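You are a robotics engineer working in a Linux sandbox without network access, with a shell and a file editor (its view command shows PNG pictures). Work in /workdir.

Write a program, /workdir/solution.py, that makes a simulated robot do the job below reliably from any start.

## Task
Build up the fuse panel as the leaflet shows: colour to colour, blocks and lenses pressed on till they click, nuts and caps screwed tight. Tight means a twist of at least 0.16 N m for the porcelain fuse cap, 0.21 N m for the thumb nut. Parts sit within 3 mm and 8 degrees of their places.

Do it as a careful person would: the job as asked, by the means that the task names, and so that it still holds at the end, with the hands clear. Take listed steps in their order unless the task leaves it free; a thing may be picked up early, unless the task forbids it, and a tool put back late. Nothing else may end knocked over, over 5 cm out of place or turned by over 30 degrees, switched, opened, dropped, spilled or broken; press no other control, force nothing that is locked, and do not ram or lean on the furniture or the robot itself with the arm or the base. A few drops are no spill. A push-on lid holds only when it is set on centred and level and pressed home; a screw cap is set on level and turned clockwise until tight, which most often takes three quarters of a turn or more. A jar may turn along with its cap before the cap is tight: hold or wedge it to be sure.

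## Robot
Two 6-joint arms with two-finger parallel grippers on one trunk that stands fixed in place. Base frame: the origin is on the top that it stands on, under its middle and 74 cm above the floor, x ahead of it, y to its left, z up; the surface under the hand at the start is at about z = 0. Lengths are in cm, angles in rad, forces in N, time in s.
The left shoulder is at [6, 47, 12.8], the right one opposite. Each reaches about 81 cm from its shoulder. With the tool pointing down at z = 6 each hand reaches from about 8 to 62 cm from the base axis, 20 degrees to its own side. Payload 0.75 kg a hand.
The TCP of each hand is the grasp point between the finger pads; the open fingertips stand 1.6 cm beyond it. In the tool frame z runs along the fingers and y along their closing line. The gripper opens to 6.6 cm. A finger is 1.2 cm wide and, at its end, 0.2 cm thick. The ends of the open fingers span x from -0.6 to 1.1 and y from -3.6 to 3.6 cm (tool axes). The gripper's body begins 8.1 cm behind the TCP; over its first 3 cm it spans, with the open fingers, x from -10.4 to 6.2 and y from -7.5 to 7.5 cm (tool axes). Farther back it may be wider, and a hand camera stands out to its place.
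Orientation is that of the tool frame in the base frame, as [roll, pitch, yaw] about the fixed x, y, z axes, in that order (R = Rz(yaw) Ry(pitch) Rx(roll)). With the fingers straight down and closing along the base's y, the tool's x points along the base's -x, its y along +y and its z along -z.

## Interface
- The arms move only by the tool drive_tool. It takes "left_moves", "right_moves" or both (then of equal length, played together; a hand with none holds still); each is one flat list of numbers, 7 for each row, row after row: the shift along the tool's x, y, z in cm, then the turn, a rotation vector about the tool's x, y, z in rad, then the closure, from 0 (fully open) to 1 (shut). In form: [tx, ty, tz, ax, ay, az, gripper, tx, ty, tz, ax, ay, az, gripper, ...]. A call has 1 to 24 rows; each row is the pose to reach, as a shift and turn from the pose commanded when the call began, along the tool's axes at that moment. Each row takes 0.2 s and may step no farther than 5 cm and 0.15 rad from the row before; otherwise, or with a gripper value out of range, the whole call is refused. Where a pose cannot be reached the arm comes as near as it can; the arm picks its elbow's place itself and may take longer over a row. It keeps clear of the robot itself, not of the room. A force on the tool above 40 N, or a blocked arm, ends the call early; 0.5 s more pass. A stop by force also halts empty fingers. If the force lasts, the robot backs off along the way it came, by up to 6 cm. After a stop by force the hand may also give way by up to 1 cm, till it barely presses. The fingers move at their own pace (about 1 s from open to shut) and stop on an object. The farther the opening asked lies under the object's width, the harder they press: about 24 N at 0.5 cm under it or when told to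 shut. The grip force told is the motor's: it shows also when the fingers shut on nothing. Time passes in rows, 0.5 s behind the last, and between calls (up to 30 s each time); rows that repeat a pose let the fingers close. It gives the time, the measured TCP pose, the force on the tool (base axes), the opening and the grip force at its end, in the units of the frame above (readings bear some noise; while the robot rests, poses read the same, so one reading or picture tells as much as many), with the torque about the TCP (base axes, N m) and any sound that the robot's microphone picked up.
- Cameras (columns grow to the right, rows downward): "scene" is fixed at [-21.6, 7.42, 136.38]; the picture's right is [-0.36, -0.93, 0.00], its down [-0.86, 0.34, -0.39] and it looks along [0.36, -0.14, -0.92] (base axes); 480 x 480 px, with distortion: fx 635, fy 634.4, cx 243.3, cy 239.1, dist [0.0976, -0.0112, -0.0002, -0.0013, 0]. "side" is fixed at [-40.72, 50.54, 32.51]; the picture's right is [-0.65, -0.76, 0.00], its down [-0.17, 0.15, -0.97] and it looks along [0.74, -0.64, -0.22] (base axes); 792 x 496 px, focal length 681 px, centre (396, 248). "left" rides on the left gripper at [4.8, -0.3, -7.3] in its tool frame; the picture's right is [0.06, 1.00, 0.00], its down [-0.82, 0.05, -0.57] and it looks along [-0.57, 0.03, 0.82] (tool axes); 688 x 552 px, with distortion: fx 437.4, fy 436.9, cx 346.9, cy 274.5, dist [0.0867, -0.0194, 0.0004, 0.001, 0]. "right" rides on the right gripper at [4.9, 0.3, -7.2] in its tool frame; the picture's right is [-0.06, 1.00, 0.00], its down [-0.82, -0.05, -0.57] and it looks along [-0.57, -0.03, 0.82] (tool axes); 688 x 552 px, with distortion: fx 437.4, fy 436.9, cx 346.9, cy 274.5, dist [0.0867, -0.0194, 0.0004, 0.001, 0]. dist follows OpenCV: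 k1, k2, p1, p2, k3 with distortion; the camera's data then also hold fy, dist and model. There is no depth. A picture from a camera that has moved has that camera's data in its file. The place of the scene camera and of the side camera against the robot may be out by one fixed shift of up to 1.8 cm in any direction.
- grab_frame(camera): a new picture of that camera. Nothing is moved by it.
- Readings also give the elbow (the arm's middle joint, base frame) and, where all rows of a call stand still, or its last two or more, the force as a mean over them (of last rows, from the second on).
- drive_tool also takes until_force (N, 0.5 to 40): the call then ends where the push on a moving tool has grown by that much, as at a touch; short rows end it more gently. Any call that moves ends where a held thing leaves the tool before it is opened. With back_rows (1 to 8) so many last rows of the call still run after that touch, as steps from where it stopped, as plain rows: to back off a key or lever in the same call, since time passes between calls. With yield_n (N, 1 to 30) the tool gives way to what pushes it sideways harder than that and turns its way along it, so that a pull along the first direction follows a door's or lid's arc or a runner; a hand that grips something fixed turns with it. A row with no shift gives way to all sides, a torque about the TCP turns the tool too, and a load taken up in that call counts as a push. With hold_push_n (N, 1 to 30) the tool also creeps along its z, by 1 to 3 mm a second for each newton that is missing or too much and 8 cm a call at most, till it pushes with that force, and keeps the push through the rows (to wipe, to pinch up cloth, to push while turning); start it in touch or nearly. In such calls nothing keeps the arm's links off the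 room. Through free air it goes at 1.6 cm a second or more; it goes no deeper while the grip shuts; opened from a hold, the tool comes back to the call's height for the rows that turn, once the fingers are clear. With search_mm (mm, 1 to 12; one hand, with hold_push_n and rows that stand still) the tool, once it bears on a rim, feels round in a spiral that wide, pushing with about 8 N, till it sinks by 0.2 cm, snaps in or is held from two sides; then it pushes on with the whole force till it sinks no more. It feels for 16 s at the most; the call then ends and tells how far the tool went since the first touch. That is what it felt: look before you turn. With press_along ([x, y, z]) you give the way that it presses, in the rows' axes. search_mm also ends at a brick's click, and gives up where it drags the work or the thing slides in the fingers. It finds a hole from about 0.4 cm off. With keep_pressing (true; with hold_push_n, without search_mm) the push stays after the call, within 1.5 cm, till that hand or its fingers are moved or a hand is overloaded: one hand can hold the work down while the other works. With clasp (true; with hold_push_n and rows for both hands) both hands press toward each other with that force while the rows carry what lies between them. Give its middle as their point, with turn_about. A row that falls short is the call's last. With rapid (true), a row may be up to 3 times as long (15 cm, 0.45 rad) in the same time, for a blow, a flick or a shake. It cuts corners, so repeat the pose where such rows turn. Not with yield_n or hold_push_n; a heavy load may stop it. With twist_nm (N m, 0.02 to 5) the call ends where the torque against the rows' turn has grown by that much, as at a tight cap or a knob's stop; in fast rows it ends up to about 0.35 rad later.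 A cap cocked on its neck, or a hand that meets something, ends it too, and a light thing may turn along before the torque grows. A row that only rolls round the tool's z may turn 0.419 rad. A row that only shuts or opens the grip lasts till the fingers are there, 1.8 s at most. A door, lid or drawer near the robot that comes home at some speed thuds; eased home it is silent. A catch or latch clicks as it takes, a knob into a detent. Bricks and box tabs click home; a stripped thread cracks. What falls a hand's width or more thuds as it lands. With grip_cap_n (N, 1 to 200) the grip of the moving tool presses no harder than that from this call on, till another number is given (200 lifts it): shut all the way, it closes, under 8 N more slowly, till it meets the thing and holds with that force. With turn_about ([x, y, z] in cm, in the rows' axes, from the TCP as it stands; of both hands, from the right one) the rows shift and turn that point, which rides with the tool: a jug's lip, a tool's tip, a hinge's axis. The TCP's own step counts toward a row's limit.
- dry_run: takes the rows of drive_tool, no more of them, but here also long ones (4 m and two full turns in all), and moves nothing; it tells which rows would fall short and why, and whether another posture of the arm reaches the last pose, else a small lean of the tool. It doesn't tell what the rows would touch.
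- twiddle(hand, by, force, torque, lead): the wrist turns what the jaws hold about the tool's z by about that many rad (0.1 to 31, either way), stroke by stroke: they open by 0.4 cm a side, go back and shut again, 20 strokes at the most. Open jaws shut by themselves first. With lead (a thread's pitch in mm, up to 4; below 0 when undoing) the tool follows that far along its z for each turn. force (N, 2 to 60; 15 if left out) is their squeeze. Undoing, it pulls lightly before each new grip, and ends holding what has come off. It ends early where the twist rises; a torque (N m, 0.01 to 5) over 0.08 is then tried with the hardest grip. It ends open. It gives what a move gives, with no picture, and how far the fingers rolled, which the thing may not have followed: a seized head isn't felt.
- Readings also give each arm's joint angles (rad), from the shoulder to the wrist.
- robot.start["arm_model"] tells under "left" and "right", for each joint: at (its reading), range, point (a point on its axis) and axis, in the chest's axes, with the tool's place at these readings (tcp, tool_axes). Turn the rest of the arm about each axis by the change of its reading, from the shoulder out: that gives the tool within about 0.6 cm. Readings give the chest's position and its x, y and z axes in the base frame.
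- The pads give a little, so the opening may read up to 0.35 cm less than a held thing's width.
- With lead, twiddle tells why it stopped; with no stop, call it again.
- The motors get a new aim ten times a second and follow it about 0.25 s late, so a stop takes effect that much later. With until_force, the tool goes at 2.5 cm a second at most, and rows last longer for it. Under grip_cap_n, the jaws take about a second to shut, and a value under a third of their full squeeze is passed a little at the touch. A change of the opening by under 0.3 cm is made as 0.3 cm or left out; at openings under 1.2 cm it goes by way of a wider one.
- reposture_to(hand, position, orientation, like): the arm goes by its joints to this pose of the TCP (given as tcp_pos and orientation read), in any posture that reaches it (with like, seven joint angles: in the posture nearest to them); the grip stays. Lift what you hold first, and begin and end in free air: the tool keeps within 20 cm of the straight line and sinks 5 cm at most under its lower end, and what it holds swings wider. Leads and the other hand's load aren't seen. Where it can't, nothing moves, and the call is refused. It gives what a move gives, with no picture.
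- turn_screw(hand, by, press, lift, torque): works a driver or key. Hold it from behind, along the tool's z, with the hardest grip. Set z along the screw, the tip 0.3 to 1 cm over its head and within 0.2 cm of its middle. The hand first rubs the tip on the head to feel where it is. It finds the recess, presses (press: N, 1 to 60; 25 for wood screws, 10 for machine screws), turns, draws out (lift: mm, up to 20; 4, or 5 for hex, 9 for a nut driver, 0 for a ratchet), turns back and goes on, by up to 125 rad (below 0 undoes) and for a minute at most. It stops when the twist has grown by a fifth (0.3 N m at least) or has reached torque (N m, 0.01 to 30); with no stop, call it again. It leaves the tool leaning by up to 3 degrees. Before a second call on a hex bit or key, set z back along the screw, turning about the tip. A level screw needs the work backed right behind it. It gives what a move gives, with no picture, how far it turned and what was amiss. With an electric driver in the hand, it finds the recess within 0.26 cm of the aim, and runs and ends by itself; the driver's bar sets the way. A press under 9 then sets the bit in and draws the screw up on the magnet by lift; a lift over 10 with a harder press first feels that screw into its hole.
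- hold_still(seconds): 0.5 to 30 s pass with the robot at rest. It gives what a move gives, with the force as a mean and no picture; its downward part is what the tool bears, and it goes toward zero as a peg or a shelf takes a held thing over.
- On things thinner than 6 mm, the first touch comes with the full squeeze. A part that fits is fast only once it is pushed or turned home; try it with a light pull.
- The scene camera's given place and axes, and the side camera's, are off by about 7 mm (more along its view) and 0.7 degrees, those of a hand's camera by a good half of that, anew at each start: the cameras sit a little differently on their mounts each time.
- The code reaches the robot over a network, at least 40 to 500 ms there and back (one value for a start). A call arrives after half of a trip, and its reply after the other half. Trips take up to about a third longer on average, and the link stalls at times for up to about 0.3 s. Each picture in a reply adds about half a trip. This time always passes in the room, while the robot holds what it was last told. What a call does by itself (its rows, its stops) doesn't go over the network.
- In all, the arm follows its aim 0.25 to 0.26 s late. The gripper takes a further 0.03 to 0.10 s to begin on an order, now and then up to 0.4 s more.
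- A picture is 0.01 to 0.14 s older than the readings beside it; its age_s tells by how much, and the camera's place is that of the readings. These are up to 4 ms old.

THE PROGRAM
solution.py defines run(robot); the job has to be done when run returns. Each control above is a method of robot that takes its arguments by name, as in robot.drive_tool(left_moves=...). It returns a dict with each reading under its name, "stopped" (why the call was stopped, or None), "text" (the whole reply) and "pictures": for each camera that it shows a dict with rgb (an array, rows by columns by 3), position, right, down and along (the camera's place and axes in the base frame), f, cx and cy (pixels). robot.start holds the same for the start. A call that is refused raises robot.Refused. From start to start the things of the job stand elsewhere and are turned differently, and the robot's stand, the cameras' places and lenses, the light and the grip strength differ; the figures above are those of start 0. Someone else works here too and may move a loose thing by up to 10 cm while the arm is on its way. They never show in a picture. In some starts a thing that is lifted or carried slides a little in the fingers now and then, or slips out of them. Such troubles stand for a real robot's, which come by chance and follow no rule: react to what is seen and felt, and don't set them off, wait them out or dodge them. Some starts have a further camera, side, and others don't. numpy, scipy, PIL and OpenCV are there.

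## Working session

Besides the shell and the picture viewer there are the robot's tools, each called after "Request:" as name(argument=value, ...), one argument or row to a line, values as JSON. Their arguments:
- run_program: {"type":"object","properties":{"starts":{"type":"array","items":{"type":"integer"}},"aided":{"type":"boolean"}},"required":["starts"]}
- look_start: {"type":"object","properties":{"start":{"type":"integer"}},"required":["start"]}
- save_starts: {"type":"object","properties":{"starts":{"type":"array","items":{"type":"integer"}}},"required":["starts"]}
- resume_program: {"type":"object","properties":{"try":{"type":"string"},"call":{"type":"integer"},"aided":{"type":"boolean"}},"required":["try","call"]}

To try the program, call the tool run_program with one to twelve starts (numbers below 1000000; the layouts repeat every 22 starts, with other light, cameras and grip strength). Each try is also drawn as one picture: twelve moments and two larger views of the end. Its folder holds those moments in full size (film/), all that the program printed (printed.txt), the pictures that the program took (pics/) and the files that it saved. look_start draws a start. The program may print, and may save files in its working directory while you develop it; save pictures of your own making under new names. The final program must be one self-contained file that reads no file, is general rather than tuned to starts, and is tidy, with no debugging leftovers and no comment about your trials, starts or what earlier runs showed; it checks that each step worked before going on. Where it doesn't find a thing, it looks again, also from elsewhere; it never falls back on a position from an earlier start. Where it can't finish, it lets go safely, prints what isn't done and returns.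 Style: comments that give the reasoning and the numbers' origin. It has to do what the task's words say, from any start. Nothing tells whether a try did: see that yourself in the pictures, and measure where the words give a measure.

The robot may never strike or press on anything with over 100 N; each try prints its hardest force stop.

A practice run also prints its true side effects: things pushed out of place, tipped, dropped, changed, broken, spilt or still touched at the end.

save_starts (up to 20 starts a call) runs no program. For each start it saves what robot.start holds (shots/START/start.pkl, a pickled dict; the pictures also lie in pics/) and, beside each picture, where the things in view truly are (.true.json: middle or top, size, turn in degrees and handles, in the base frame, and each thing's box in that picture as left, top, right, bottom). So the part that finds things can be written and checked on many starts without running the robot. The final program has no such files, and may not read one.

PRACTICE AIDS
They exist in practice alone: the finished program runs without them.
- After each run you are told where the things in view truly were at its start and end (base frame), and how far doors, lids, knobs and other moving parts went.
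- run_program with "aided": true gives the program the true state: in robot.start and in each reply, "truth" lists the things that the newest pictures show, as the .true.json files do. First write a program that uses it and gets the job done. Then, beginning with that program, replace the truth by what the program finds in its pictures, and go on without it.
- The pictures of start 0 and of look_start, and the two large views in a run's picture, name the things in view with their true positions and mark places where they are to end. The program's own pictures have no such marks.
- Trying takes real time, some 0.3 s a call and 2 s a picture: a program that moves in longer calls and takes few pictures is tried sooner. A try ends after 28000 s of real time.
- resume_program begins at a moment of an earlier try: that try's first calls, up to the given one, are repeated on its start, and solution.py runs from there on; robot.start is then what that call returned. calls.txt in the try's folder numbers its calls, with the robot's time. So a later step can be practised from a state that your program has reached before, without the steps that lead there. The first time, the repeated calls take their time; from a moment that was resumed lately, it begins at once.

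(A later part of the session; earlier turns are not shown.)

```bash
cd /workdir/src; cat s5_parts.py s6_scene.py; cd ../dev; cat exp5.py; cat rp.py; cat mk.sh build.py
```

```text
# ------------------------------------------------------------------- parts

# width: between the fingers when it is built in. waist: height of the middle
# of its coloured area, where it is also held when it is only moved.
Kind = namedtuple('Kind', 'width height waist')
KINDS = {'block': Kind(1.485, 2.06, 1.03), 'ring': Kind(2.48, 1.78, 1.),
         'cartridge': Kind(2.08, 4.8, 3.2), 'nut': Kind(2.92, 1.5, .85),
         'lens': Kind(2.08, 2.1, 1.), 'cap': Kind(4.14, 5.8, 3.6), 'cover': Kind(.8, RIB_TOP, 0.)}
# Which parts a patch of each colour may belong to. Caps come first, since
# their brass collars would pass for nuts.
SEEDS = {'white': ('cap',), 'red': ('ring', 'cartridge'), 'green': ('ring', 'cartridge', 'block'),
         'blue': ('ring', 'cartridge', 'block'), 'orange': ('lens',), 'brass': ('nut',)}
ON_TABLE = (1., 1., .03, .004, .004, .3)        # spread of a pose that rests on the table
ROUGHLY = (3., 3., 3., .1, .1, .1)              # the same, seen by an arm not yet calibrated


@dataclass(eq=False)
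class Part:
    kind: str
    colour: str
    pose: np.ndarray
    score: float = 0.       # how well it matched its best picture: 0.8 and more when sure
    distance: float = 30.   # from where that was taken
    screws: float = 0.      # a block's: evidence that its screws are where its pose says

    def __str__(self):
        return f'{self.colour} {self.kind}'

    @property
    def model(self):
        return part_model(self.kind, self.colour)

    @property
    def points(self):
        return apply(self.pose, np.concatenate([shape.points for shape in self.model]))

    @property
    def waist(self):
        return apply(self.pose, [0, 0, KINDS[self.kind].waist])

    @property
    def footprint(self):
        return cv2.convexHull(self.points[:, :2].astype(np.float32))

    @property
    def upright(self):
        return self.pose[2, 2] > .9

    @property
    def trust(self):
        """Ranks rival readings of one thing.

        From afar a squat part may seem to lie on its side, and a cap explains
        more of a picture than the nut that its collar resembles.
        """
        unlikely = not self.upright and self.kind in ('ring', 'nut', 'lens')
        return self.score - self.distance * (.01 + .004 * unlikely) + .15 * (self.kind == 'cap')

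    def resting(self, R, x, y):
        """This part turned to R and lying on the table, with its waist above (x, y)."""
        part = replace(self, pose=pose(R))
        part.pose[:3, 3] = [x, y, 0] - np.r_[part.waist[:2], part.points[:, 2].min()]
        return part


def rests(kind):
    """The ways that a part can lie on a table, as lists of rotations 30 degrees apart."""
    def headings(R, count):
        return [rot_z(k * np.pi / 6) @ R for k in range(count)]

    if kind == 'block':     # which face bears the screws is settled afterwards
        return [headings(np.eye(3), 6), headings(rot_y(np.pi / 2), 12),
                headings(rot_x(np.pi / 2), 12)]
    ways = [[np.eye(3)], headings(rot_y(np.pi / 2), 12)]
    return ways + [[rot_x(np.pi)]] if kind in ('cap', 'lens', 'nut') else ways


def screw_evidence(view, block):
    """Above 0 if the view shows that the block's screws are where its pose says, else below."""
    evidence = 0.
    for side in (1, -1):
        spots = apply(block.pose, [[0, y, 1.03 + side * 1.07] for y in (-1.45, -.48, .48, 1.45)])
        sight = view.camera[:3, 3] - spots.mean(0)
        facing = side * block.pose[:3, 2] @ sight / norm(sight)
        uv = view.project(spots[view.sees(spots)])
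        if facing < .2 or len(uv) < 2:
            continue
        around = np.mgrid[-2:3, -2:3].reshape(2, -1).T * 20 / norm(sight)
        green, warm = hues(view.sample(uv[:, None] + around))
        brass = ((warm - green > .05) & (warm > .2)).any(1).mean()
        if brass > .5 or norm(sight) < 38:      # from farther off they may be too small to show
            evidence += side * (2 * brass - 1) * min(facing * 60 / norm(sight), 2)
    return evidence


def with_screws(block, evidence):
    """The block, turned over if that is what the evidence says."""
    over = shift(z=KINDS['block'].height) @ pose(rot_y(np.pi)) if evidence < 0 else np.eye(4)
    return replace(block, pose=block.pose @ over, screws=abs(evidence))


def measure(view, part, reaches=(10, 4)):
    """The part with its pose on the table refined and scored in this view."""
    window = view.window(part.waist, KINDS[part.kind].height / 2 + 2.6)
    guess = shift(z=-part.points[:, 2].min()) @ part.pose
    found = fit(window, part.model, guess, ON_TABLE, reaches, spacing=4)
    part = replace(part, pose=found.pose, distance=norm(part.waist - view.camera[:3, 3]))
    if part.kind == 'block':
        part = with_screws(part, screw_evidence(window, part))
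    match, in_sight = agreement(window, part.model, part.pose)
    return replace(part, score=np.sqrt(match * min(found.quality / .7, 1)) * min(in_sight + .3, 1))


def lined_up(view, part, middle):
    """The part shifted so that one of its own patches of colour lies round the pixel middle."""
    labels = paint(view, part.model, inv(view.camera) @ part.pose)[0]
    coloured = np.array([shape.colour.endswith(part.colour) for shape in part.model] + [False])
    stats, middles = cv2.connectedComponentsWithStats(coloured[labels].astype(np.uint8))[2:]
    height = part.waist[2]
    return [replace(part, pose=shift(*view.ground(middle, height) - view.ground(own, height))
                    @ part.pose)
            for own, area in zip(middles[1:], stats[1:, cv2.CC_STAT_AREA]) if area > 12]


def identify(view, colour, middle):
    """The part and pose that best explain the patch of colour round the pixel middle."""
    def match(part):
        return agreement(view, part.model, part.pose)[0]

    place = view.ground(middle, 1.5)
    view = view.window(place, 6)
    middle = view.project(place)
    options = []
    for kind in SEEDS[colour]:
        for way in rests(kind):
            tries = [Part(kind, colour, np.eye(4)).resting(R, 0, 0) for R in way]
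            under = view.ground(middle, tries[0].waist[2])
            best = max((replace(part, pose=shift(*under[:2]) @ part.pose) for part in tries),
                       key=match)
            options.append(max([best] + lined_up(view, best, middle), key=match))
    options = sorted(((match(part), part) for part in options), key=lambda entry: -entry[0])
    measured = [measure(view, part, (16, 8, 4)) for share, part in options[:3]
                if share > max(.25, .7 * options[0][0])]
    return max(measured, key=lambda part: part.trust, default=None)


def patches(view, colour, smallest=.4, largest=40.):
    """The patches of a colour whose area (cm2) is in range: their middle pixels, largest first."""
    mask = view.shows(*((colour, 'glare') if colour == 'brass' else (colour,))).astype(np.uint8)
    mask = cv2.morphologyEx(mask, cv2.MORPH_OPEN, np.ones((3, 3), np.uint8))
    count, labels, stats, middles = cv2.connectedComponentsWithStats(mask)
    found = []
    for i in 1 + np.argsort(-stats[1:, cv2.CC_STAT_AREA]):
        scale = norm(view.ground(middles[i], 1.5) - view.camera[:3, 3]) / view.f
        if smallest < stats[i, cv2.CC_STAT_AREA] * scale ** 2 < largest and scale * view.f < 62:
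            found.append(middles[i])
    return found


def on_open_table(view, middle):
    """Whether the table shows round this pixel, as it does not round a printed or fixed thing."""
    circle = lathe([(2.6, 0), (3.4, 0)], *view.ground(middle, 1.)[:2], sides=16)
    u, v = np.round(view.project(circle[view.sees(circle)])).astype(int).T
    return len(u) > 8 and (view.classes[v, u] == COLOUR_INDEX['table']).mean() > .4


def silhouette(view, points):
    """The pixels that the hull of these points covers."""
    mask = np.zeros(view.size[::-1], np.uint8)
    seen = apply(inv(view.camera), points)
    if seen[:, 2].max() > 1:
        hull = cv2.convexHull(np.round(view.pixels(seen)).astype(np.int32))
        cv2.fillConvexPoly(mask, hull, 1)
    return mask > 0


def vanished(view, part):
    """Whether the view shows bare table where the part was."""
    if view.sees(part.points[::5]).mean() < .5 or norm(part.waist - view.camera[:3, 3]) > 45:
        return False
    window = view.window(part.waist, 15 if part.kind == 'cover' else 5)
    place = silhouette(window, part.points) & ~window.hidden
    return place.sum() > 50 and window.shows('table')[place].mean() > .8


def find_plate(view, model, height, spread):
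    """Fit the panel or the cover, starting from any two of its three coloured marks."""
    marks = {colour: [view.ground(middle, height) for middle in patches(view, colour, .5, 12)]
             for colour in SOCKETS}
    guesses = []
    for first, second in combinations(SOCKETS, 2):
        a, b = np.array([[*SOCKETS[colour], height] for colour in (first, second)])
        for p, q in product(marks[first], marks[second]):
            if abs(norm(q - p) / norm(b - a) - 1) < .2:
                R = rot_z(np.arctan2(*(q - p)[1::-1]) - np.arctan2(*(b - a)[1::-1]))
                guess = pose(R, (p + q) / 2 - R @ (a + b) / 2)
                if all(norm(difference(guess, other) * [1, 1, 1, 9, 9, 9]) > 1.5
                       for other in guesses):
                    guesses.append(guess)
    span = np.array([1.5, 1.5, 0, 0, 0, .12])
    fits = [fit(view, model, guess, spread, start=scan(view, model, guess, span))
            for guess in guesses]
    return max((found for found in fits if found.quality > .6 and found.count > 100),
               key=lambda found: found.quality * found.count, default=None)


# ------------------------------------------------------------------- scene
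# What stands on the table is kept as a list of known things, and as a map of
# the places where the table was seen and where something else was.

CELL, CORNER, GRID = .25, np.array([-20., -75.]), (380, 560)
GRID_X, GRID_Y = np.mgrid[:GRID[0], :GRID[1]].astype(np.float32) * CELL + CORNER[:, None, None]
CLUTTER = 7.        # assumed height of anything unknown that is not the leaflet


def cells(points):
    index = np.clip((points[..., :2] - CORNER) / CELL + .5, 0, np.array(GRID) - 1).astype(int)
    return index[..., 0], index[..., 1]


def round_kernel(radius):
    return cv2.getStructuringElement(cv2.MORPH_ELLIPSE, (2 * round(radius / CELL) + 1,) * 2)


def morph(mask, operation, radius):
    return cv2.morphologyEx(mask.astype(np.uint8), operation, round_kernel(radius)) > 0


def robot_hulls():
    """The trunk's foot, its mast, which leans backward, and the arms' bases and shoulders."""
    hulls = [lathe([(5., 6.)]), lathe([(3.4, 11.)])]
    hulls += [lathe([(2.3, 15 + 2.2 * back)], -back) for back in range(0, 20, 2)]
    for x, y, _ in SHOULDERS.values():
        hulls += [lathe([(radius, top)], x, y) for radius, top in ((10, 2), (7.5, 8.5), (5, 16))]
    return hulls


class Scene:
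    def __init__(self):
        self.panel = None
        self.built = []         # parts in place, with poses in the panel's frame
        self.loose = []
        self.failed_grips = []  # tool poses at which a part could not be picked up
        # How many views showed each cell as table, as a known thing, as paper, as anything else.
        self.votes = np.zeros((4, *GRID), np.int16)

    def hulls(self, without=None):
        """The convex pieces of all known things, as points in the base frame."""
        things = [(part.model, part.pose) for part in self.loose if part is not without]
        things += [] if self.panel is None else [(panel_model(self.built), self.panel)]
        return [apply(T, shape.points) for model, T in things for shape in model]

    def covered(self, view, least_score):
        """The pixels that the panel and the well-matched parts account for."""
        mask = np.zeros(view.size[::-1], bool)
        for part in self.loose:
            if part.score > least_score or part.kind == 'cover':
                mask |= silhouette(view, part.points)
        if self.panel is not None:
            points = np.concatenate([shape.points for shape in panel_model(self.built)])
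            mask |= silhouette(view, apply(self.panel, points))
        return mask

    def overlapping(self, part):
        return [other for other in self.loose
                if cv2.intersectConvexConvex(part.footprint, other.footprint)[0] > .2]

    def add(self, part, overruling=False):
        """Take a part into the list, unless a better reading of the same thing is there."""
        rivals = self.overlapping(part)
        if part.kind != 'cover' and any(rival.kind == 'cover' for rival in rivals):
            return
        best = part if overruling else max([part] + rivals, key=lambda rival: rival.trust)
        if best.kind == 'block':
            best = with_screws(best, sum(rival.screws * (rival.pose[:3, 2] @ best.pose[:3, 2])
                                         for rival in [part] + rivals))
        self.loose = [other for other in self.loose if other not in rivals] + [best]

    def look_for_cover(self, view):
        found = find_plate(view, part_model('cover', 'grey'), PLATE, ON_TABLE)
        if found is not None:
            cover = Part('cover', 'grey', found.pose, found.quality,
                         norm(found.pose[:3, 3] - view.camera[:3, 3]))
            covers = [part for part in self.loose if part.kind == 'cover']
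            self.loose = [part for part in self.loose if part not in covers]
            self.loose.append(max([cover] + covers, key=lambda part: part.trust))

    def look_for_parts(self, view):
        self.loose = [part for part in self.loose if not vanished(view, part)]
        for colour in SEEDS:
            # A block is read again and again, since few views show its screws.
            covered = self.covered(view, .75)
            for block in self.loose:
                if block.kind == 'block' and block.screws < 2:
                    covered &= ~silhouette(view, block.points)
            for middle in patches(view, colour, 3. if colour == 'white' else .4):
                if not covered[int(middle[1]), int(middle[0])] and on_open_table(view, middle):
                    part = identify(view, colour, middle)
                    if part is not None and part.score > .55:
                        self.add(part)

    def stray_patch(self, view, colour):
        """The middle pixel of a patch of colour on the panel that none of its parts accounts for."""
        things = [(bare_panel(), np.eye(4))] + [(part.model, part.pose) for part in self.built]
        own = np.zeros(view.size[::-1], np.uint8)
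        for model, T in things:
            for shape in model:
                if shape.colour.endswith(colour):
                    own |= silhouette(view, apply(self.panel @ T, shape.points))
        view = copy(view)
        on_panel = silhouette(view, apply(self.panel, box(0, 0, *BOARD[:2], 0, BULB_TOP)))
        view.hidden = view.hidden | ~on_panel | (cv2.dilate(own, np.ones((11, 11), np.uint8)) > 0)
        return next(iter(patches(view, colour, .8)), None)

    def chart(self, view):
        """Enter what the view shows on the table into the map."""
        known = cv2.dilate(self.covered(view, .6).astype(np.uint8), np.ones((15, 15), np.uint8))
        table = cv2.erode(view.shows('table').astype(np.uint8), np.ones((3, 3), np.uint8))
        kinds = np.select([view.hidden, table > 0, known > 0, view.shows('white')], [0, 1, 2, 3], 4)
        seen = apply(inv(view.camera), np.stack([GRID_X, GRID_Y, 0 * GRID_X], -1))
        uv = view.pixels(seen).astype(np.float32)
        kinds = cv2.remap(kinds.astype(np.uint8), uv[..., 0], uv[..., 1], cv2.INTER_NEAREST)
        kinds[(seen[..., 2] < 5) | (norm(seen, axis=2) > 62)] = 0
        self.votes += kinds == np.arange(1, 5)[:, None, None]

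    def observe(self, view):
        self.look_for_parts(view)
        self.chart(view)

    def unknown_heights(self):
        table, known, paper, other = self.votes
        unseen = self.votes.sum(0) == 0
        free = morph(table > 0, cv2.MORPH_OPEN, .5) | (known > paper + other)
        doubt = morph(~free, cv2.MORPH_OPEN, .5)
        # The leaflet stands at the far side, 26 cm high, and leans back by about 20 degrees.
        leaflet = doubt & (GRID_X > 42) & ((paper > other) | unseen & (GRID_X > 45))
        leaflet = morph(morph(leaflet, cv2.MORPH_CLOSE, 3), cv2.MORPH_OPEN, 2.5) & doubt
        slope = np.minimum(np.cumsum(leaflet, axis=0) * CELL * 3, 27)
        return np.maximum(slope, CLUTTER * doubt).astype(np.float32)

    def known_heights(self, without=None):
        heights = np.zeros(GRID, np.float32)
        for points in sorted(self.hulls(without) + robot_hulls(), key=lambda p: p[:, 2].max()):
            corners = np.round((points[:, 1::-1] - CORNER[::-1]) / CELL * 16).astype(np.int32)
            cv2.fillConvexPoly(heights, cv2.convexHull(corners), points[:, 2].max(), shift=4)
        return heights
import traceback,re,os,glob,functools
np.set_printoptions(precision=2,suppress=True,linewidth=200)
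B=None
def say(*a): B.robot.note(kind='say',text=' '.join(str(x) for x in a))
def extra(r): return ' | '.join(l for l in r['text'].split('\n') if not re.match(r'(clock|left|right|chest|stops so far)',l)).replace('(right hand): the ','').replace('stopped in row','STOP').replace('force on the tool changed by as much as was asked','force').split('; the commanded')[0]
def state(a):
    s=''
    if B.load is not None and B.load.grip.arm is a:
        p=inv(B.scene.panel)@a.tool@B.load.held.pose;s='part %s tilt %.1f'%(p[:3,3],np.degrees(np.arccos(min(p[2,2],1))))
    elif B.scene.panel is not None:
        p=inv(B.scene.panel)@a.tool;s='tips %s tilt %.1f'%(apply(p,TIP*Z),np.degrees(np.arccos(min(-p[2,2],1))))
    return '%s q6 %.3f F %s tw %.3f w %.2f/%.0f %s'%(s,a.joints[5],a.reply[a.hand+'_force'],a.twist,a.width,a.reply[a.hand+'_finger_force'],extra(a.reply))
def hook(cls,name,after=None,before=None):
    f=getattr(cls,name)
    @functools.wraps(f)
    def g(s,*a,**k):
        if before: before(s,*a,**k)
        r=f(s,*a,**k)
        if after: after(s,r,*a,**k)
        return r
    setattr(cls,name,g)
VERB=[False]
for nm in ('slide','settle','press','set_opening'):
    hook(Arm,nm,lambda s,r,*a,nm=nm,**k:VERB[0] and say('  ',nm,*[('%.2f'%x) for x in a if np.isscalar(x)],k or '',state(s)))
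hook(Builder,'turn_hand',lambda s,r,start,roll,speed,**k:k.get('twist_nm') and say('   stroke',state(s.arm)[:150],truth(JOB[0].kind,np.array(JOB[0].place))[0]))
JOB=[None];TW=[]
hook(Builder,'screw',None,lambda s,job,again:(JOB.__setitem__(0,job),verb(False)))
hook(Builder,'regrip',lambda s,r,*a:say('   hold',state(s.arm)))
hook(Builder,'fasten',lambda s,r,job,again=False:say(' fasten',job.kind,again,'->',r))
hook(Builder,'take_again',None,lambda s,job,part:(say(' take_again',job.kind),verb(True)))
hook(Builder,'salvage',lambda s,r,job:verb(False),lambda s,job:(say(' salvage',job.kind),verb(True)))
hook(Builder,'find_stray',lambda s,r,c:say(' stray',r and (str(r),apply(inv(s.scene.panel),r.waist),r.pose[:3,2],'%.2f'%r.score),'truth',truth(JOB[0].kind,np.zeros(2),16)))
hook(Handler,'empty_hands',lambda s,r:say(' empty_hands lost',r))
hook(Builder,'build',None,lambda s,job:JOB.__setitem__(0,job))
hook(Arm,'drive',lambda s,r,*a,**k:TW.append('%.2f'%s.twist+('!'+s.reply['heard'] if s.reply.get('heard') else '')))
hook(Builder,'tighten',lambda s,r,job,m:say('   tighten',r,*TW,state(s.arm)),lambda s,job,m:TW.clear())
def verb(v): VERB[0]=v
hook(Builder,'install',lambda s,r,job:verb(False),lambda s,job:(dump(s,'install',job),verb(True)))
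pd=lambda p:p and dict(p.__dict__)
hook(Handler,'inspect',lambda s,r,arm,part:say(' inspect',arm.hand,part,part.waist,'%.2f'%part.score,'->',r and (r.waist-part.waist,'%.2f up %.1f'%(r.score,r.pose[2,2]))),lambda s,arm,part:s.robot.note(kind='inspect',part=pd(part)))
hook(Handler,'choose',lambda s,r,k,c:say(' choose',r[0],'cost %.1f'%r[1].cost,r[1].grip.arm.hand,'tilt %.0f'%np.degrees(np.arccos(-r[1].grip.tool[2,2])),r[1].target and r[1].target.waist))
hook(Handler,'search',None,lambda s,k,c,p:say(' search',k,c,p[0]))
OLD={}
def refit0(s,view,behind='table'): OLD['h']=s.load.held;s.robot.note(kind='refit',held=pd(s.load.held),behind=behind,panel=s.scene.panel)
hook(Handler,'refit',lambda s,r,*a:say(' refit',r.pose[:3,3],difference(r.pose,OLD['h'].pose)[[0,2,4]]*[10,10,57],'%.2f w %.2f'%(r.score,s.load.grip.arm.width)),refit0)
hook(Builder,'take_aim',lambda s,r:say(' aim',difference(s.scene.panel,OLD['p'])*[10,10,10,57,57,57],'%.2f %d'%(OLD['f'].quality,OLD['f'].count)),lambda s:OLD.update(p=level(s.scene.panel)))
_fit=fit
def fit(*a,**k): OLD['f']=_fit(*a,**k);return OLD['f']
def truth(kind,xy,far=3.2):
    T=B.arm.reply.get('truth') or [];tr=[t for t in T if t['name']=='fuse panel']
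    if tr:
        TP=pose(rot_z(np.radians(tr[0]['yaw'])),[*tr[0]['centre'][:2],0])
        return [(apply(inv(TP),t['centre'])[:2]-xy,t['tilt'],t['foot_top_z']) for t in T if kind in t['name'] and norm(apply(inv(TP),t['centre'])[:2]-xy)<far],tr[0]['centre'][:2],tr[0]['yaw']
_sip=seen_in_place
def seen_in_place(view,panel,job):
    r=_sip(view,panel,job)
    B.robot.note(kind='seated',job=tuple(job),panel=panel,built=[pd(p) for p in B.scene.built]);B.arm.drive([np.eye(4)])
    say(' seated',job.kind,r.pose[:3,3]-[*job.place,SEATS[job.kind].home],'tilt %.1f q %.2f'%(np.degrees(np.arccos(min(r.pose[2,2],1))),r.score),sits_well(job,r),'truth',truth(job.kind,np.array(job.place)))
    return r
def trouble(s):
    if sys.exc_info()[1] is None and OLD.get('t'): say('TROUBLE',OLD.pop('t'));verb(False)
import sys
_ti=Trouble.__init__
def ti(s,m): _ti(s,m);B and (say('TROUBLE',m,[f.name for f in traceback.extract_stack()[-7:-1] if f.name!='g']),print('trouble:',m[:60]),verb(False))
Trouble.__init__=ti
def dump(b,label,job=None):
    b.arm.drive([np.eye(4)])
    st=dump_state(b,label);st['job']=job and JOBS.index(job);st['label']=label
    st['load']=b.load and (pd(b.load.part),(b.load.grip.arm.hand,*b.load.grip[1:]),pd(b.load.held))
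    os.makedirs('/workdir/states',exist_ok=True);r=b.arm.reply
    pickle.dump(st,open('/workdir/states/%.1f_%.2f_%.2f.pkl'%(r['clock'],*r['right_tcp_pos'][:2]),'wb'))
    say('@@',label,job and job[:2],'call',b.robot.n,'t',r['clock'])
def resume(robot):
    r=robot.start;key=np.array([r['clock'],*r['right_tcp_pos'][:2]])
    f=min(glob.glob('/workdir/states/*.pkl'),key=lambda f:norm(np.array(os.path.basename(f)[:-4].split('_'),float)-key));st=pickle.load(open(f,'rb'))
    r['pictures']={h:dict(right=X,down=Y,along=Z,position=Z) for h in('left','right')}
    b=Builder(robot);load_state(b,st);print('resumed',os.path.basename(f),key)
    for a in b.arms.values(): a.take(r)
    if st['load']: p,g,h=st['load'];b.load=Load(Part(**p),Grip(b.arms[g[0]],*g[1:]),Part(**h))
    return b,st
def run(robot):
    global B
    robot=Logged(robot);first=0
    try:
        if robot.start['clock']>0:
            B,st=resume(robot);first=st['job'];B.robot.note(kind='state',label='resumed',state=st)
            if st['label']=='install':
                JOB[0]=JOBS[first]
                try: B.install(JOBS[first]);B.find_seated(JOBS[first]);first+=1
                except Trouble: pass
        else:
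            B=Builder(robot);B.survey()
            say('survey',[(len(a.sightings),round(a.fingers.quality,2)) for a in B.arms.values()],B.scene.panel[:3,3],' '.join('%s %.2f,'%(p,p.score) for p in B.scene.loose))
        for job in JOBS[first:][:globals().get('COUNT',99)]:
            dump(B,'job',job)
            try: B.build(job)
            except Trouble as e:
                print('FAILED',job,e);say('FAILED',job)
                break
        globals().get('AFTER',lambda:0)()
        B.stand_down();print('clock',B.arm.reply['clock'],'calls',robot.n)
    except Exception: print(traceback.format_exc()[-900:])
from data import *
import pickle,zlib
exec(open('state.py').read())
class Lazy:
    def __init__(s,arm,e,reply,note): s.arm,s.e,s.reply,s.note,s.n=arm,e,reply,note,e['n']
    def view(s):
        s.arm.take(s.reply);c=dict(s.e['r']['pictures'][s.arm.hand]);c['rgb']=rgb(c);v=View(s.arm,c);v.n=s.n;v.note=s.note;v.truth=s.e['r'].get('truth');return v
def rerun(d,base=None):
    L=load('../runs/'+d);b=Handler(Fake(L));V=[];note={};reply=L[0]['r']
    states=[e['kw']['state'] for e in (load('../runs/'+base) if base else L) if e['name']=='note' and e['kw'].get('kind')=='state']
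    if states: load_state(b,states[0])
    for e in L[1:]:
        if 'left_width' in e['r']: reply=e['r']
        if e['name']=='note' and e['kw'].get('kind')!='say': note=e['kw']
        if e['name']=='grab_frame': V.append(Lazy(b.arms[e['kw']['camera']],e,reply,note));note={}
    return L,b,V,states
def held_overlay(v,held,half=2.6,out=260,**kw):
    return overlay(v,in_air(held.model),v.tool@held.pose,apply(v.tool@held.pose,[0,0,KINDS[held.kind].height/2]),half,out,**kw)
def recal(b,d):
    c,P=pickle.load(open(f'/tmp/cal_{d}.pkl','rb'))
    for h,a in b.arms.items(): a.offset,a.flex,a.mount=c[h]
    b.scene.panel=P
def noted(d,kind,base=None):
    """(view, note) for notes that follow their picture"""
    L,b,V,S=rerun(d,base);byn={lz.n:lz for lz in V};last=None
    for e in L:
        if e['name']=='grab_frame': last=byn[e['n']]
        if e['name']=='note' and e['kw'].get('kind')==kind: yield last,e['kw'],b
cd /workdir/dev && python3 build.py log.py state.py "$@" && cd .. && python3 -c "import solution" && echo built
import sys,glob,os
os.chdir('/workdir')
core=''.join(open(f).read() for f in sorted(glob.glob('src/s*.py')))
open('dev/sol.py','w').write(core)
if len(sys.argv)>1:
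    extra=''.join('\n\n'+open('dev/'+f).read() for f in sys.argv[1:] if f!='final')
    open('solution.py','w').write(core+extra)
```

```bash
cd /workdir/dev; cat state.py log.py data.py says.py; ls ../runs; ls ../runs/012*4 | head -20
```

```text
def dump_state(b,label):
    d={k:v for k,v in b.__dict__.items() if k not in('robot','arms','scene','arm','load')}
    part=lambda p:dict(p.__dict__)
    st=dict(arms={h:{k:(tuple(v) if k=='fingers' and v is not None else v) for k,v in a.__dict__.items() if k not in('robot','reply')} for h,a in b.arms.items()},
        panel=b.scene.panel,built=[part(p) for p in b.scene.built],loose=[part(p) for p in b.scene.loose],votes=__import__('zlib').compress(b.scene.votes.tobytes(),1),
        own={k:v for k,v in d.items() if isinstance(v,(int,float,str,np.ndarray))})
    b.robot.note(kind='state',label=label,state=st);return st
def load_state(b,st):
    for h,a in b.arms.items():
        a.__dict__.update(st['arms'][h]);a.fingers=a.fingers and Fit(*a.fingers)
    b.scene.panel=st['panel'];b.scene.built=[Part(**p) for p in st['built']];b.scene.loose=[Part(**p) for p in st['loose']]
    b.scene.votes=np.frombuffer(__import__('zlib').decompress(st['votes']),np.int16).reshape(4,*GRID).copy();b.__dict__.update(st['own'])
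import pickle,time,cv2
class Logged:
    def __init__(s,robot):
        s.r=robot;s.Refused=robot.Refused;s.start=robot.start;s.n=0;s.f=open('log.pkl','wb');s.t0=time.time()
        s.dump('start',{},robot.start)
    def dump(s,name,kw,r):
        d={k:v for k,v in r.items() if k!='pictures'};d['pictures']={}
        for c,p in r.get('pictures',{}).items():
            d['pictures'][c]={k:v for k,v in p.items() if k!='rgb'}
            d['pictures'][c]['jpg']=cv2.imencode('.jpg',p['rgb'][:,:,::-1],[cv2.IMWRITE_JPEG_QUALITY,98,cv2.IMWRITE_JPEG_SAMPLING_FACTOR,cv2.IMWRITE_JPEG_SAMPLING_FACTOR_444])[1].tobytes()
        pickle.dump(dict(n=s.n,name=name,kw=kw,r=d,t=time.time()-s.t0),s.f);s.f.flush()
    def note(s,**kw): pickle.dump(dict(n=s.n,name='note',kw=kw,r={'pictures':{}},t=time.time()-s.t0),s.f);s.f.flush()
    def __getattr__(s,name):
        def call(**kw):
            r=getattr(s.r,name)(**kw);s.n+=1;s.dump(name,kw,r);return r
        return call
def load(d):
    L=[]
    with open(d+'/log.pkl','rb') as f:
        while True:
            try: L.append(pickle.load(f))
            except Exception: break
    return L
def rgb(p):
    import numpy as np
    return cv2.imdecode(np.frombuffer(p['jpg'],np.uint8),1)[:,:,::-1].copy()
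from c1 import *
def session(st,run='005'):
    L,A,V=replay(f'../runs/{run}_start{st}');P=None;truth=None
    for e in L:
        k=e['kw']
        if e['name']=='note' and k.get('kind')=='calibration':
            a=A[k['hand']];a.offset,a.flex,a.mount,a.calibrated=k['offset'],k['flex'],k['mount'],True;P=k['P']
        if e['name']=='note' and k.get('kind')=='truth': truth=k['truth']
    for a in A.values(): a.gain=white_balance([v for v in V if v.arm is a and v.note.get('kind')=='survey'])
    for v in V: v.refresh()
    return A,V,P,truth
def crop(v,c,half=3.2,out=330):
    uv=v.project(np.array(c));r=half*v.f/norm(np.array(c)-v.camera[:3,3]);s=out/(2*r)
    M=np.array([[s,0,out/2-s*uv[0]],[0,s,out/2-s*uv[1]]]);return cv2.warpAffine(v.rgb[:,:,::-1],M,(out,out),flags=cv2.INTER_CUBIC),M

PAL={'table':(110,150,110),'white':(255,255,255),'brass':(40,170,220),'red':(0,0,255),'green':(0,255,0),'blue':(255,60,0),'orange':(0,110,255),'black':(0,0,0),'glare':(255,0,255),'any':(90,70,70)}
def classimg(v):
    pal=np.zeros((len(COLOURS),3),np.uint8)
    for k,c in PAL.items(): pal[COLOUR_INDEX[k]]=c
    return pal[v.classes]
def overlay(v,model,T,c=None,half=3,out=270,camera=None,**kw):
    im,M=crop(v,T[:3,3] if c is None else c,half,out);l=outline(v,model,inv(v.camera if camera is None else camera)@T,spacing=4,**kw)
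    if l:
        for p in l.uv@M[:,:2].T+M[:,2]: cv2.circle(im,tuple(np.round(p*16).astype(int)),14,(255,0,255),-1,cv2.LINE_AA,4)
    return im
import sys,re;from log import load
for d in sys.argv[1:]:
    print('#####',d)
    for e in load('../runs/'+d):
        if e['name']=='note' and e['kw'].get('kind')=='say': print(e['n'],re.sub(r'right joints allow[^]]*\]( \| )?|np.float64','',e['kw']['text']))
003_start0
004_start0
004_start1
004_start2
004_start3
005_start0
005_start1
005_start11
005_start12
005_start16
005_start3
005_start6
005_start9
006_start0
006_start12
006_start3
006_start6
007_start0
007_start3
007_start6
008_start0
008_start1
008_start12
008_start3
008_start6
009_start3
010_start3
011_start0
011_start1
011_start12
011_start6
011_start9
012_start0
012_start1
012_start10
012_start11
012_start2
012_start3
012_start4
012_start5
012_start6
012_start7
012_start8
012_start9
calls.txt
film
film.png
log.pkl
pics
printed.txt
solution.py
```

```bash
cd /workdir/src; cat s3_vision.py
```

```text
# ------------------------------------------------------------------ vision
# Things are located by drawing their model into the picture and moving it
# until its outlines lie on colour edges.

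# Typical colours, once a picture is balanced so that the table reads as listed.
COLOURS = dict(table=(150, 150, 112), board=(86, 61, 46), white=(200, 185, 154),
               brass=(160, 115, 45), red=(170, 48, 38), green=(68, 130, 62), blue=(58, 82, 135),
               orange=(215, 100, 12), black=(30, 24, 19), bulb=(182, 167, 131),
               steel=(140, 126, 100), grey=(155, 145, 128), glare=(245, 240, 195), any=(0, 0, 0))
# Upright walls get about half the light of the faces on top.
COLOURS.update({'dark ' + name: tuple(.55 * np.array(COLOURS[name]))
                for name in ('red', 'green', 'blue', 'brass', 'grey')})
COLOURS.update({'dark white': (160, 147, 120), 'polished': (110, 76, 28)})
COLOUR_INDEX = {name: i for i, name in enumerate(COLOURS)}
ANY, GLARE = COLOUR_INDEX['any'], COLOUR_INDEX['glare']


def hues(rgb):
    """Greenness and warmth: colour ratios that do not change with the brightness."""
    r, g, b = np.moveaxis(np.log(rgb + np.float32(4)), -1, 0)
    return g - (r + b) / 2, (r - b) / 2


def white_balance(views):
    """Gains that give the table, the one pale green surface in these views, its listed colour."""
    rgb = np.concatenate([view.rgb[::6, ::6][~view.hidden[::6, ::6]] for view in views])
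    green, warm = hues(rgb)
    table = (green > .07) & (green < .2) & (abs(warm - .11) < .17) & (rgb[:, 1] > 50)
    return (COLOURS['table'] / np.median(rgb[table], axis=0)).astype(np.float32)


def classify(rgb):
    """Name each pixel of a balanced picture by the index of a colour."""
    green, warm = hues(rgb)         # both are 0.14 for the table
    red = warm - green              # log of R / G
    bright = rgb[..., 1]
    rules = (('black', rgb.max(-1) < 38),
             ('blue', warm < -.08),
             ('green', (red < -.14) & (green > .22)),
             ('orange', (red > .55) & (green > .03) & (warm > .75)),
             ('red', (red > .55) & (green < -.13)),
             ('brass', (warm > .36) & (green > .17)),
             ('glare', (bright > 225) & (warm > .17)),
             ('table', (abs(green - .15) < .055) & (abs(warm - .14) < .13)),
             ('white', (abs(green - .04) < .06) & (abs(warm - .11) < .17) & (bright > 70)))
    return np.select([rule for _, rule in rules], [COLOUR_INDEX[name] for name, _ in rules],
                     ANY).astype(np.uint8)


def tint(rgb):
    """Two hue coordinates and a brightness, scaled so that 1 is a clear difference."""
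    total = rgb.sum(-1, keepdims=True) + 30
    return np.concatenate([(rgb[..., :1] - rgb[..., 1:2]) / total * 10,
                           (rgb[..., 2:] - rgb[..., 1:2]) / total * 10, np.log(total) * 1.2], -1)


TINTS = tint(np.array(list(COLOURS.values()), np.float32))
# Polished brass mirrors the room: its hue tells much, its brightness little.
TINT_WEIGHTS = np.array([(1, 1, .15 if name == 'polished' else 1) for name in COLOURS], np.float32)


@lru_cache(maxsize=2)
def straightening(size, f, fy, cx, cy, distortion):
    lens = np.array([[f, 0, cx], [0, fy, cy], [0, 0, 1]])
    ideal = np.array([[f, 0, cx], [0, f, cy], [0, 0, 1]])
    return cv2.initUndistortRectifyMap(lens, np.array(distortion), None, ideal, size, cv2.CV_32FC1)


def camera_pose(picture):
    return pose(np.array([picture[k] for k in ('right', 'down', 'along')]).T, picture['position'])


class View:
    """A hand camera's picture, freed of distortion, with the arm's readings at the time."""

    def __init__(self, arm, picture):
        self.arm, self.read, self.joints, self.width = arm, arm.read, arm.joints, arm.width
        self.f, self.centre = picture['f'], np.array([picture['cx'], picture['cy']])
        self.size = picture['rgb'].shape[1::-1]
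        maps = straightening(self.size, self.f, picture.get('fy', self.f), *self.centre,
                             tuple(picture.get('dist', np.zeros(5))))
        rgb = cv2.remap(picture['rgb'], *maps, cv2.INTER_CUBIC, borderMode=cv2.BORDER_REPLICATE)
        self.rgb = cv2.GaussianBlur(rgb, (0, 0), .7)
        self.rim = (np.minimum(*maps) < 1) | (maps[0] > self.size[0] - 2) | (maps[1] > self.size[1] - 2)
        self.refresh()

    def refresh(self):
        """Work out the camera's place and what the fingers hide from the arm's calibration."""
        self.tool = self.arm.corrected(self.read, self.joints)
        self.camera = self.tool @ self.arm.mount
        self.gain, self.known_classes = self.arm.gain, None
        hidden = self.rim.astype(np.uint8)
        for hull in finger_screens(self.width):
            uv = self.pixels(apply(inv(self.arm.mount), hull))
            cv2.fillConvexPoly(hidden, cv2.convexHull(np.round(uv).astype(np.int32)), 1)
        margin = 7 if self.arm.calibrated else 41
        self.hidden = cv2.dilate(hidden, np.ones((margin, margin), np.uint8)) > 0

    @property
    def classes(self):
        if self.known_classes is None:
            self.known_classes = classify(self.rgb * self.gain)
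        return self.known_classes

    def shows(self, *colours):
        return np.isin(self.classes, [COLOUR_INDEX[name] for name in colours]) & ~self.hidden

    def window(self, point, radius):
        """The part of the view round a point in the room, which is quicker to work on."""
        seen = apply(inv(self.camera), point)
        half = radius * self.f * norm(seen) / max(seen[2], 1) ** 2 + 12
        uv = self.pixels(seen)
        u0, v0 = np.clip(uv - half, 0, np.array(self.size) - 12).astype(int)
        u1, v1 = np.clip(uv + half, [u0 + 12, v0 + 12], self.size).astype(int)
        part = copy(self)
        part.centre, part.size = self.centre - [u0, v0], (u1 - u0, v1 - v0)
        part.rgb, part.rim, part.hidden, part.known_classes = (
            None if picture is None else picture[v0:v1, u0:u1]
            for picture in (self.rgb, self.rim, self.hidden, self.known_classes))
        return part

    def pixels(self, in_camera):
        return in_camera[..., :2] / np.maximum(in_camera[..., 2:], .5) * self.f + self.centre

    def project(self, points):
        return self.pixels(apply(inv(self.camera), points))

    def inside(self, uv, margin=0):
        return ((uv >= margin) & (uv <= np.array(self.size) - 1 - margin)).all(-1)

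    def sees(self, points):
        uv = self.project(np.atleast_2d(points))
        ok = self.inside(uv)
        u, v = np.round(uv[ok]).astype(int).T
        ok[ok] = ~self.hidden[v, u]
        return ok

    def ground(self, uv, z):
        """Where the rays through the pixels uv meet the height z."""
        uv = np.asarray(uv, float)
        rays = np.concatenate([(uv - self.centre) / self.f, np.ones_like(uv[..., :1])], -1)
        rays = rays @ self.camera[:3, :3].T
        eye = self.camera[:3, 3]
        return eye + rays * (z - eye[2]) / np.minimum(rays[..., 2:], -1e-3)

    def sample(self, uv):
        uv = uv.astype(np.float32)
        return self.gain * cv2.remap(self.rgb, uv[..., 0], uv[..., 1], cv2.INTER_LINEAR,
                                     borderMode=cv2.BORDER_REPLICATE)


def paint(view, model, to_camera):
    """Draw the shapes back to front: the picture of their indices, and their silhouettes."""
    eye = inv(to_camera)[:3, 3]

    def nearness(i):
        points = model[i].points
        low, high = points.min(0), points.max(0)
        return (model[i].layer, -round(norm((low + high)[:2] / 2 - eye[:2]), 2),
                -max(low[2] - eye[2], eye[2] - high[2], 0), i)

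    labels = np.full(view.size[::-1], -1, np.int16)
    silhouettes = []
    for i in sorted(range(len(model)), key=nearness):
        shape = model[i]
        if shape.facing is not None and (eye - shape.points[0]) @ shape.facing <= 0:
            continue
        points = apply(to_camera, shape.points)
        uv = view.pixels(points)
        if points[:, 2].min() < 1 or (uv.max(0) < 0).any() or (uv.min(0) > view.size).any():
            continue
        hull = cv2.convexHull(uv.astype(np.float32), returnPoints=False)[:, 0]
        cv2.fillConvexPoly(labels, np.round(uv[hull] * 16).astype(np.int32), i, shift=4)
        hull = np.r_[hull, hull[0]]
        silhouettes.append((i, shape.points[hull], uv[hull], points[hull, 2]))
    return labels, silhouettes


# Sample points on a model's visible outlines, with the colours expected on both sides.
Outline = namedtuple('Outline', 'points uv normals inner outer glossy')


def outline(view, model, to_camera, behind='table', spacing=6., hidden=None):
    labels, silhouettes = paint(view, model, to_camera)
    if not silhouettes:
        return None
    rank = np.full(len(model) + 1, -1)
    points, normals, shape = [], [], []
    for order, (i, corners, uv, depth) in enumerate(silhouettes):
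        rank[i] = order
        edges = np.diff(uv, axis=0)
        lengths = np.hypot(*edges.T) + 1e-9
        ends = np.r_[0, np.cumsum(lengths)]
        along = np.arange(spacing / 2, ends[-1], spacing)
        k = np.searchsorted(ends, along) - 1
        part = (along - ends[k]) / lengths[k]
        part = (part * depth[k] / (part * depth[k] + (1 - part) * depth[k + 1]))[:, None]
        points.append(corners[k] * (1 - part) + corners[k + 1] * part)
        normals.append(edges[k, ::-1] * [1, -1] / lengths[k, None])
        shape.append(np.full(len(k), i))
    points, normals, shape = map(np.concatenate, (points, normals, shape))
    uv = view.pixels(apply(to_camera, points))
    ok = view.inside(uv, 4) & (points[:, 2] > np.array([s.foot for s in model])[shape])
    points, normals, shape, uv = points[ok], normals[ok], shape[ok], uv[ok]

    def beside(picture, distance):
        u, v = np.round(uv + distance * normals).astype(int).T
        return picture[v, u]

    colour = np.array([COLOUR_INDEX[s.colour] for s in model] + [COLOUR_INDEX[behind]])
    beyond = beside(labels, 2.5)
    inner, outer = colour[shape], colour[beyond]
    ok = (beside(labels, -2) == shape) & (rank[beyond] < rank[shape])
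    ok &= (inner != outer) & (inner != ANY) & ~beside(view.hidden if hidden is None else hidden, 0)
    if ok.sum() < 10:
        return None
    glossy = np.array([s.glossy for s in model] + [False])[[shape, beyond],]
    return Outline(points[ok], uv[ok], normals[ok], inner[ok], outer[ok], glossy[:, ok])


def edge_scores(view, line, reach):
    """For each sample, how well each place along its normal looks like the expected edge."""
    steps = np.arange(-reach - 3, reach + 4)
    places = line.uv[:, None] + steps[:, None] * line.normals[:, None]
    aside = 1.2 * line.normals[:, None, ::-1] * [1, -1]
    profile = (view.sample(places + aside) + view.sample(places - aside)) / 2
    tints = tint(profile)
    inner, outer = (tints[:, :-6] + tints[:, 1:-5]) / 2, (tints[:, 6:] + tints[:, 5:-1]) / 2
    slope = norm(profile[:, 2:] - profile[:, :-2], axis=2)
    before, here, after = slope[:, 1:-3], slope[:, 2:-2], slope[:, 3:-1]
    summit = np.clip((before - after) / (2 * np.minimum(before - 2 * here + after, -1e-3)), -.5, .5)
    unknown = (line.outer == ANY)[:, None]

    def likeness(inner_colour, outer_colour):
        want_inner, want_outer = TINTS[inner_colour][:, None], TINTS[outer_colour][:, None]
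        weight = (TINT_WEIGHTS[inner_colour] * TINT_WEIGHTS[outer_colour])[:, None]
        miss_inner = (weight * (inner - want_inner) ** 2).sum(2)
        miss_outer = np.where(unknown, .5, (weight * (outer - want_outer) ** 2).sum(2))
        change = np.where(unknown[..., None], outer - inner, weight * (want_outer - want_inner))
        contrast = ((outer - inner) * change).sum(2) / ((change ** 2).sum(2) + 1e-2)
        return np.clip(2 * contrast, 0, 1) / (1 + miss_inner / 1.5) / (1 + miss_outer / 1.5)

    score = likeness(line.inner, line.outer)
    if line.glossy.any():
        glaring = np.where(line.glossy, GLARE, [line.inner, line.outer])
        score = np.maximum(score, .6 * likeness(*glaring))
    return score * here / (here + 8) * ((here >= before) & (here > after)), steps[3:-3] + summit


def sensitivity(view, camera, T, line):
    """Each sample's place along its normal (px), and its change per step of the pose T."""
    levers = line.points @ T[:3, :3].T
    seen = apply(inv(camera), levers + T[:3, 3])
    depth = seen[:, 2:]
    pull = np.c_[line.normals, -(line.normals * seen[:, :2]).sum(1, keepdims=True) / depth]
    pull = (pull * view.f / depth) @ camera[:3, :3].T
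    return (view.pixels(seen) * line.normals).sum(1), np.c_[pull, np.cross(levers, pull)]


# quality: the share of the outline that lies on a fitting edge, 0.75 to 0.9 at best.
# information: the inverse covariance of the pose that the edges alone give.
Fit = namedtuple('Fit', 'pose quality count information')


def fit(view, model, guess, spread, reaches=(24, 10, 4), camera=None, start=None, **drawing):
    """Fit a model's pose to the picture, drawn toward the guess as its spread says."""
    camera = view.camera if camera is None else camera
    prior = np.diag(1 / np.square(spread))
    T = guess if start is None else start
    for reach in reaches:
        line = outline(view, model, inv(camera) @ T, **drawing)
        if line is None:
            return Fit(T, 0., 0, np.zeros((6, 6)))
        score, offset = edge_scores(view, line, reach)
        best = np.argsort(-score, 1)[:, :3]
        score = np.take_along_axis(score, best, 1)
        edges = (line.uv * line.normals).sum(1)[:, None] + np.take_along_axis(offset, best, 1)
        # Each sample weighs its three best edges; the tolerance narrows as the model settles.
        for tolerance in np.geomspace(reach / 2, max(reach / 10, .7), 7):
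            places, J = sensitivity(view, camera, T, line)
            miss = edges - places[:, None]
            weights = score * np.exp(-miss ** 2 / (2 * tolerance ** 2))
            weights /= weights.sum(1, keepdims=True) + .08
            information = J.T @ (J * weights.sum(1, keepdims=True)) / (2 * tolerance) ** 2
            gradient = J.T @ (weights * miss).sum(1) / (2 * tolerance) ** 2
            T = nudged(T, np.linalg.solve(information + prior,
                                          gradient + prior @ difference(guess, T)))
    return Fit(T, weights.sum(1).mean(), len(weights), information)


def scan(view, model, guess, span, camera=None, **drawing):
    """The best pose on a grid of +-span (three of its six are not 0), as a start for fit."""
    camera = view.camera if camera is None else camera
    line = outline(view, model, inv(camera) @ guess, spacing=10, **drawing)
    if line is None:
        return guess
    J = sensitivity(view, camera, guess, line)[1].astype(np.float32)
    counts = np.minimum(span * np.sqrt((J ** 2).mean(0)) / 2, 14).astype(int)
    ticks = [np.linspace(-s, s, 2 * n + 1) if n else [0] for s, n in zip(span, counts)]
    steps = np.stack(np.meshgrid(*ticks), -1).reshape(-1, 6).astype(np.float32)
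    reach = 80
    score = edge_scores(view, line, reach)[0].astype(np.float32)
    score = cv2.blur(cv2.dilate(score, np.ones((1, 5), np.uint8)), (5, 1))
    score[:, [0, -1]] = 0
    total = sum(row[np.clip(steps @ pull + reach + .5, 0, 2 * reach).astype(int)]
                for row, pull in zip(score, J))
    return nudged(guess, steps[total.argmax()])


PLAIN = ('white', 'brass', 'red', 'green', 'blue', 'orange')


def agreement(view, model, T):
    """How well the model's coloured areas match the picture (0 to 1), and the share in sight."""
    labels = paint(view, model, inv(view.camera) @ T)[0]
    names = [s.colour.removeprefix('dark ') for s in model]
    wanted = np.array([COLOUR_INDEX[n] if n in PLAIN else ANY for n in names] + [ANY])
    # Walls, and flat faces that stand on edge, take on the table's colour, so they count for less.
    on_edge = [s.facing is not None and abs(T[2, :3] @ s.facing) < .5 for s in model]
    weight = np.array([(.1 if edge else .3 if s.colour != n else 1.) * (n in PLAIN)
                       for s, n, edge in zip(model, names, on_edge)] + [0.], np.float32)[labels]
    body, seen = labels >= 0, ~view.hidden
    if not (body & seen).any():
        return 0., 0.
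    classes = view.classes
    hits = np.where(classes == wanted[labels], 1., .6 * (classes == GLARE))
    distance = cv2.distanceTransform((~body).astype(np.uint8), cv2.DIST_L2, 3)
    near = (distance > 1.5) & (distance < .7 * view.f / norm(T[:3, 3] - view.camera[:3, 3]))
    spill = np.isin(classes[near & seen], wanted[wanted != ANY]).sum()
    points = np.concatenate([s.points for s in model])[::5]
    return ((hits * weight)[seen].sum() / (weight[seen].sum() + spill + 1),
            view.sees(apply(T, points)).mean())
```

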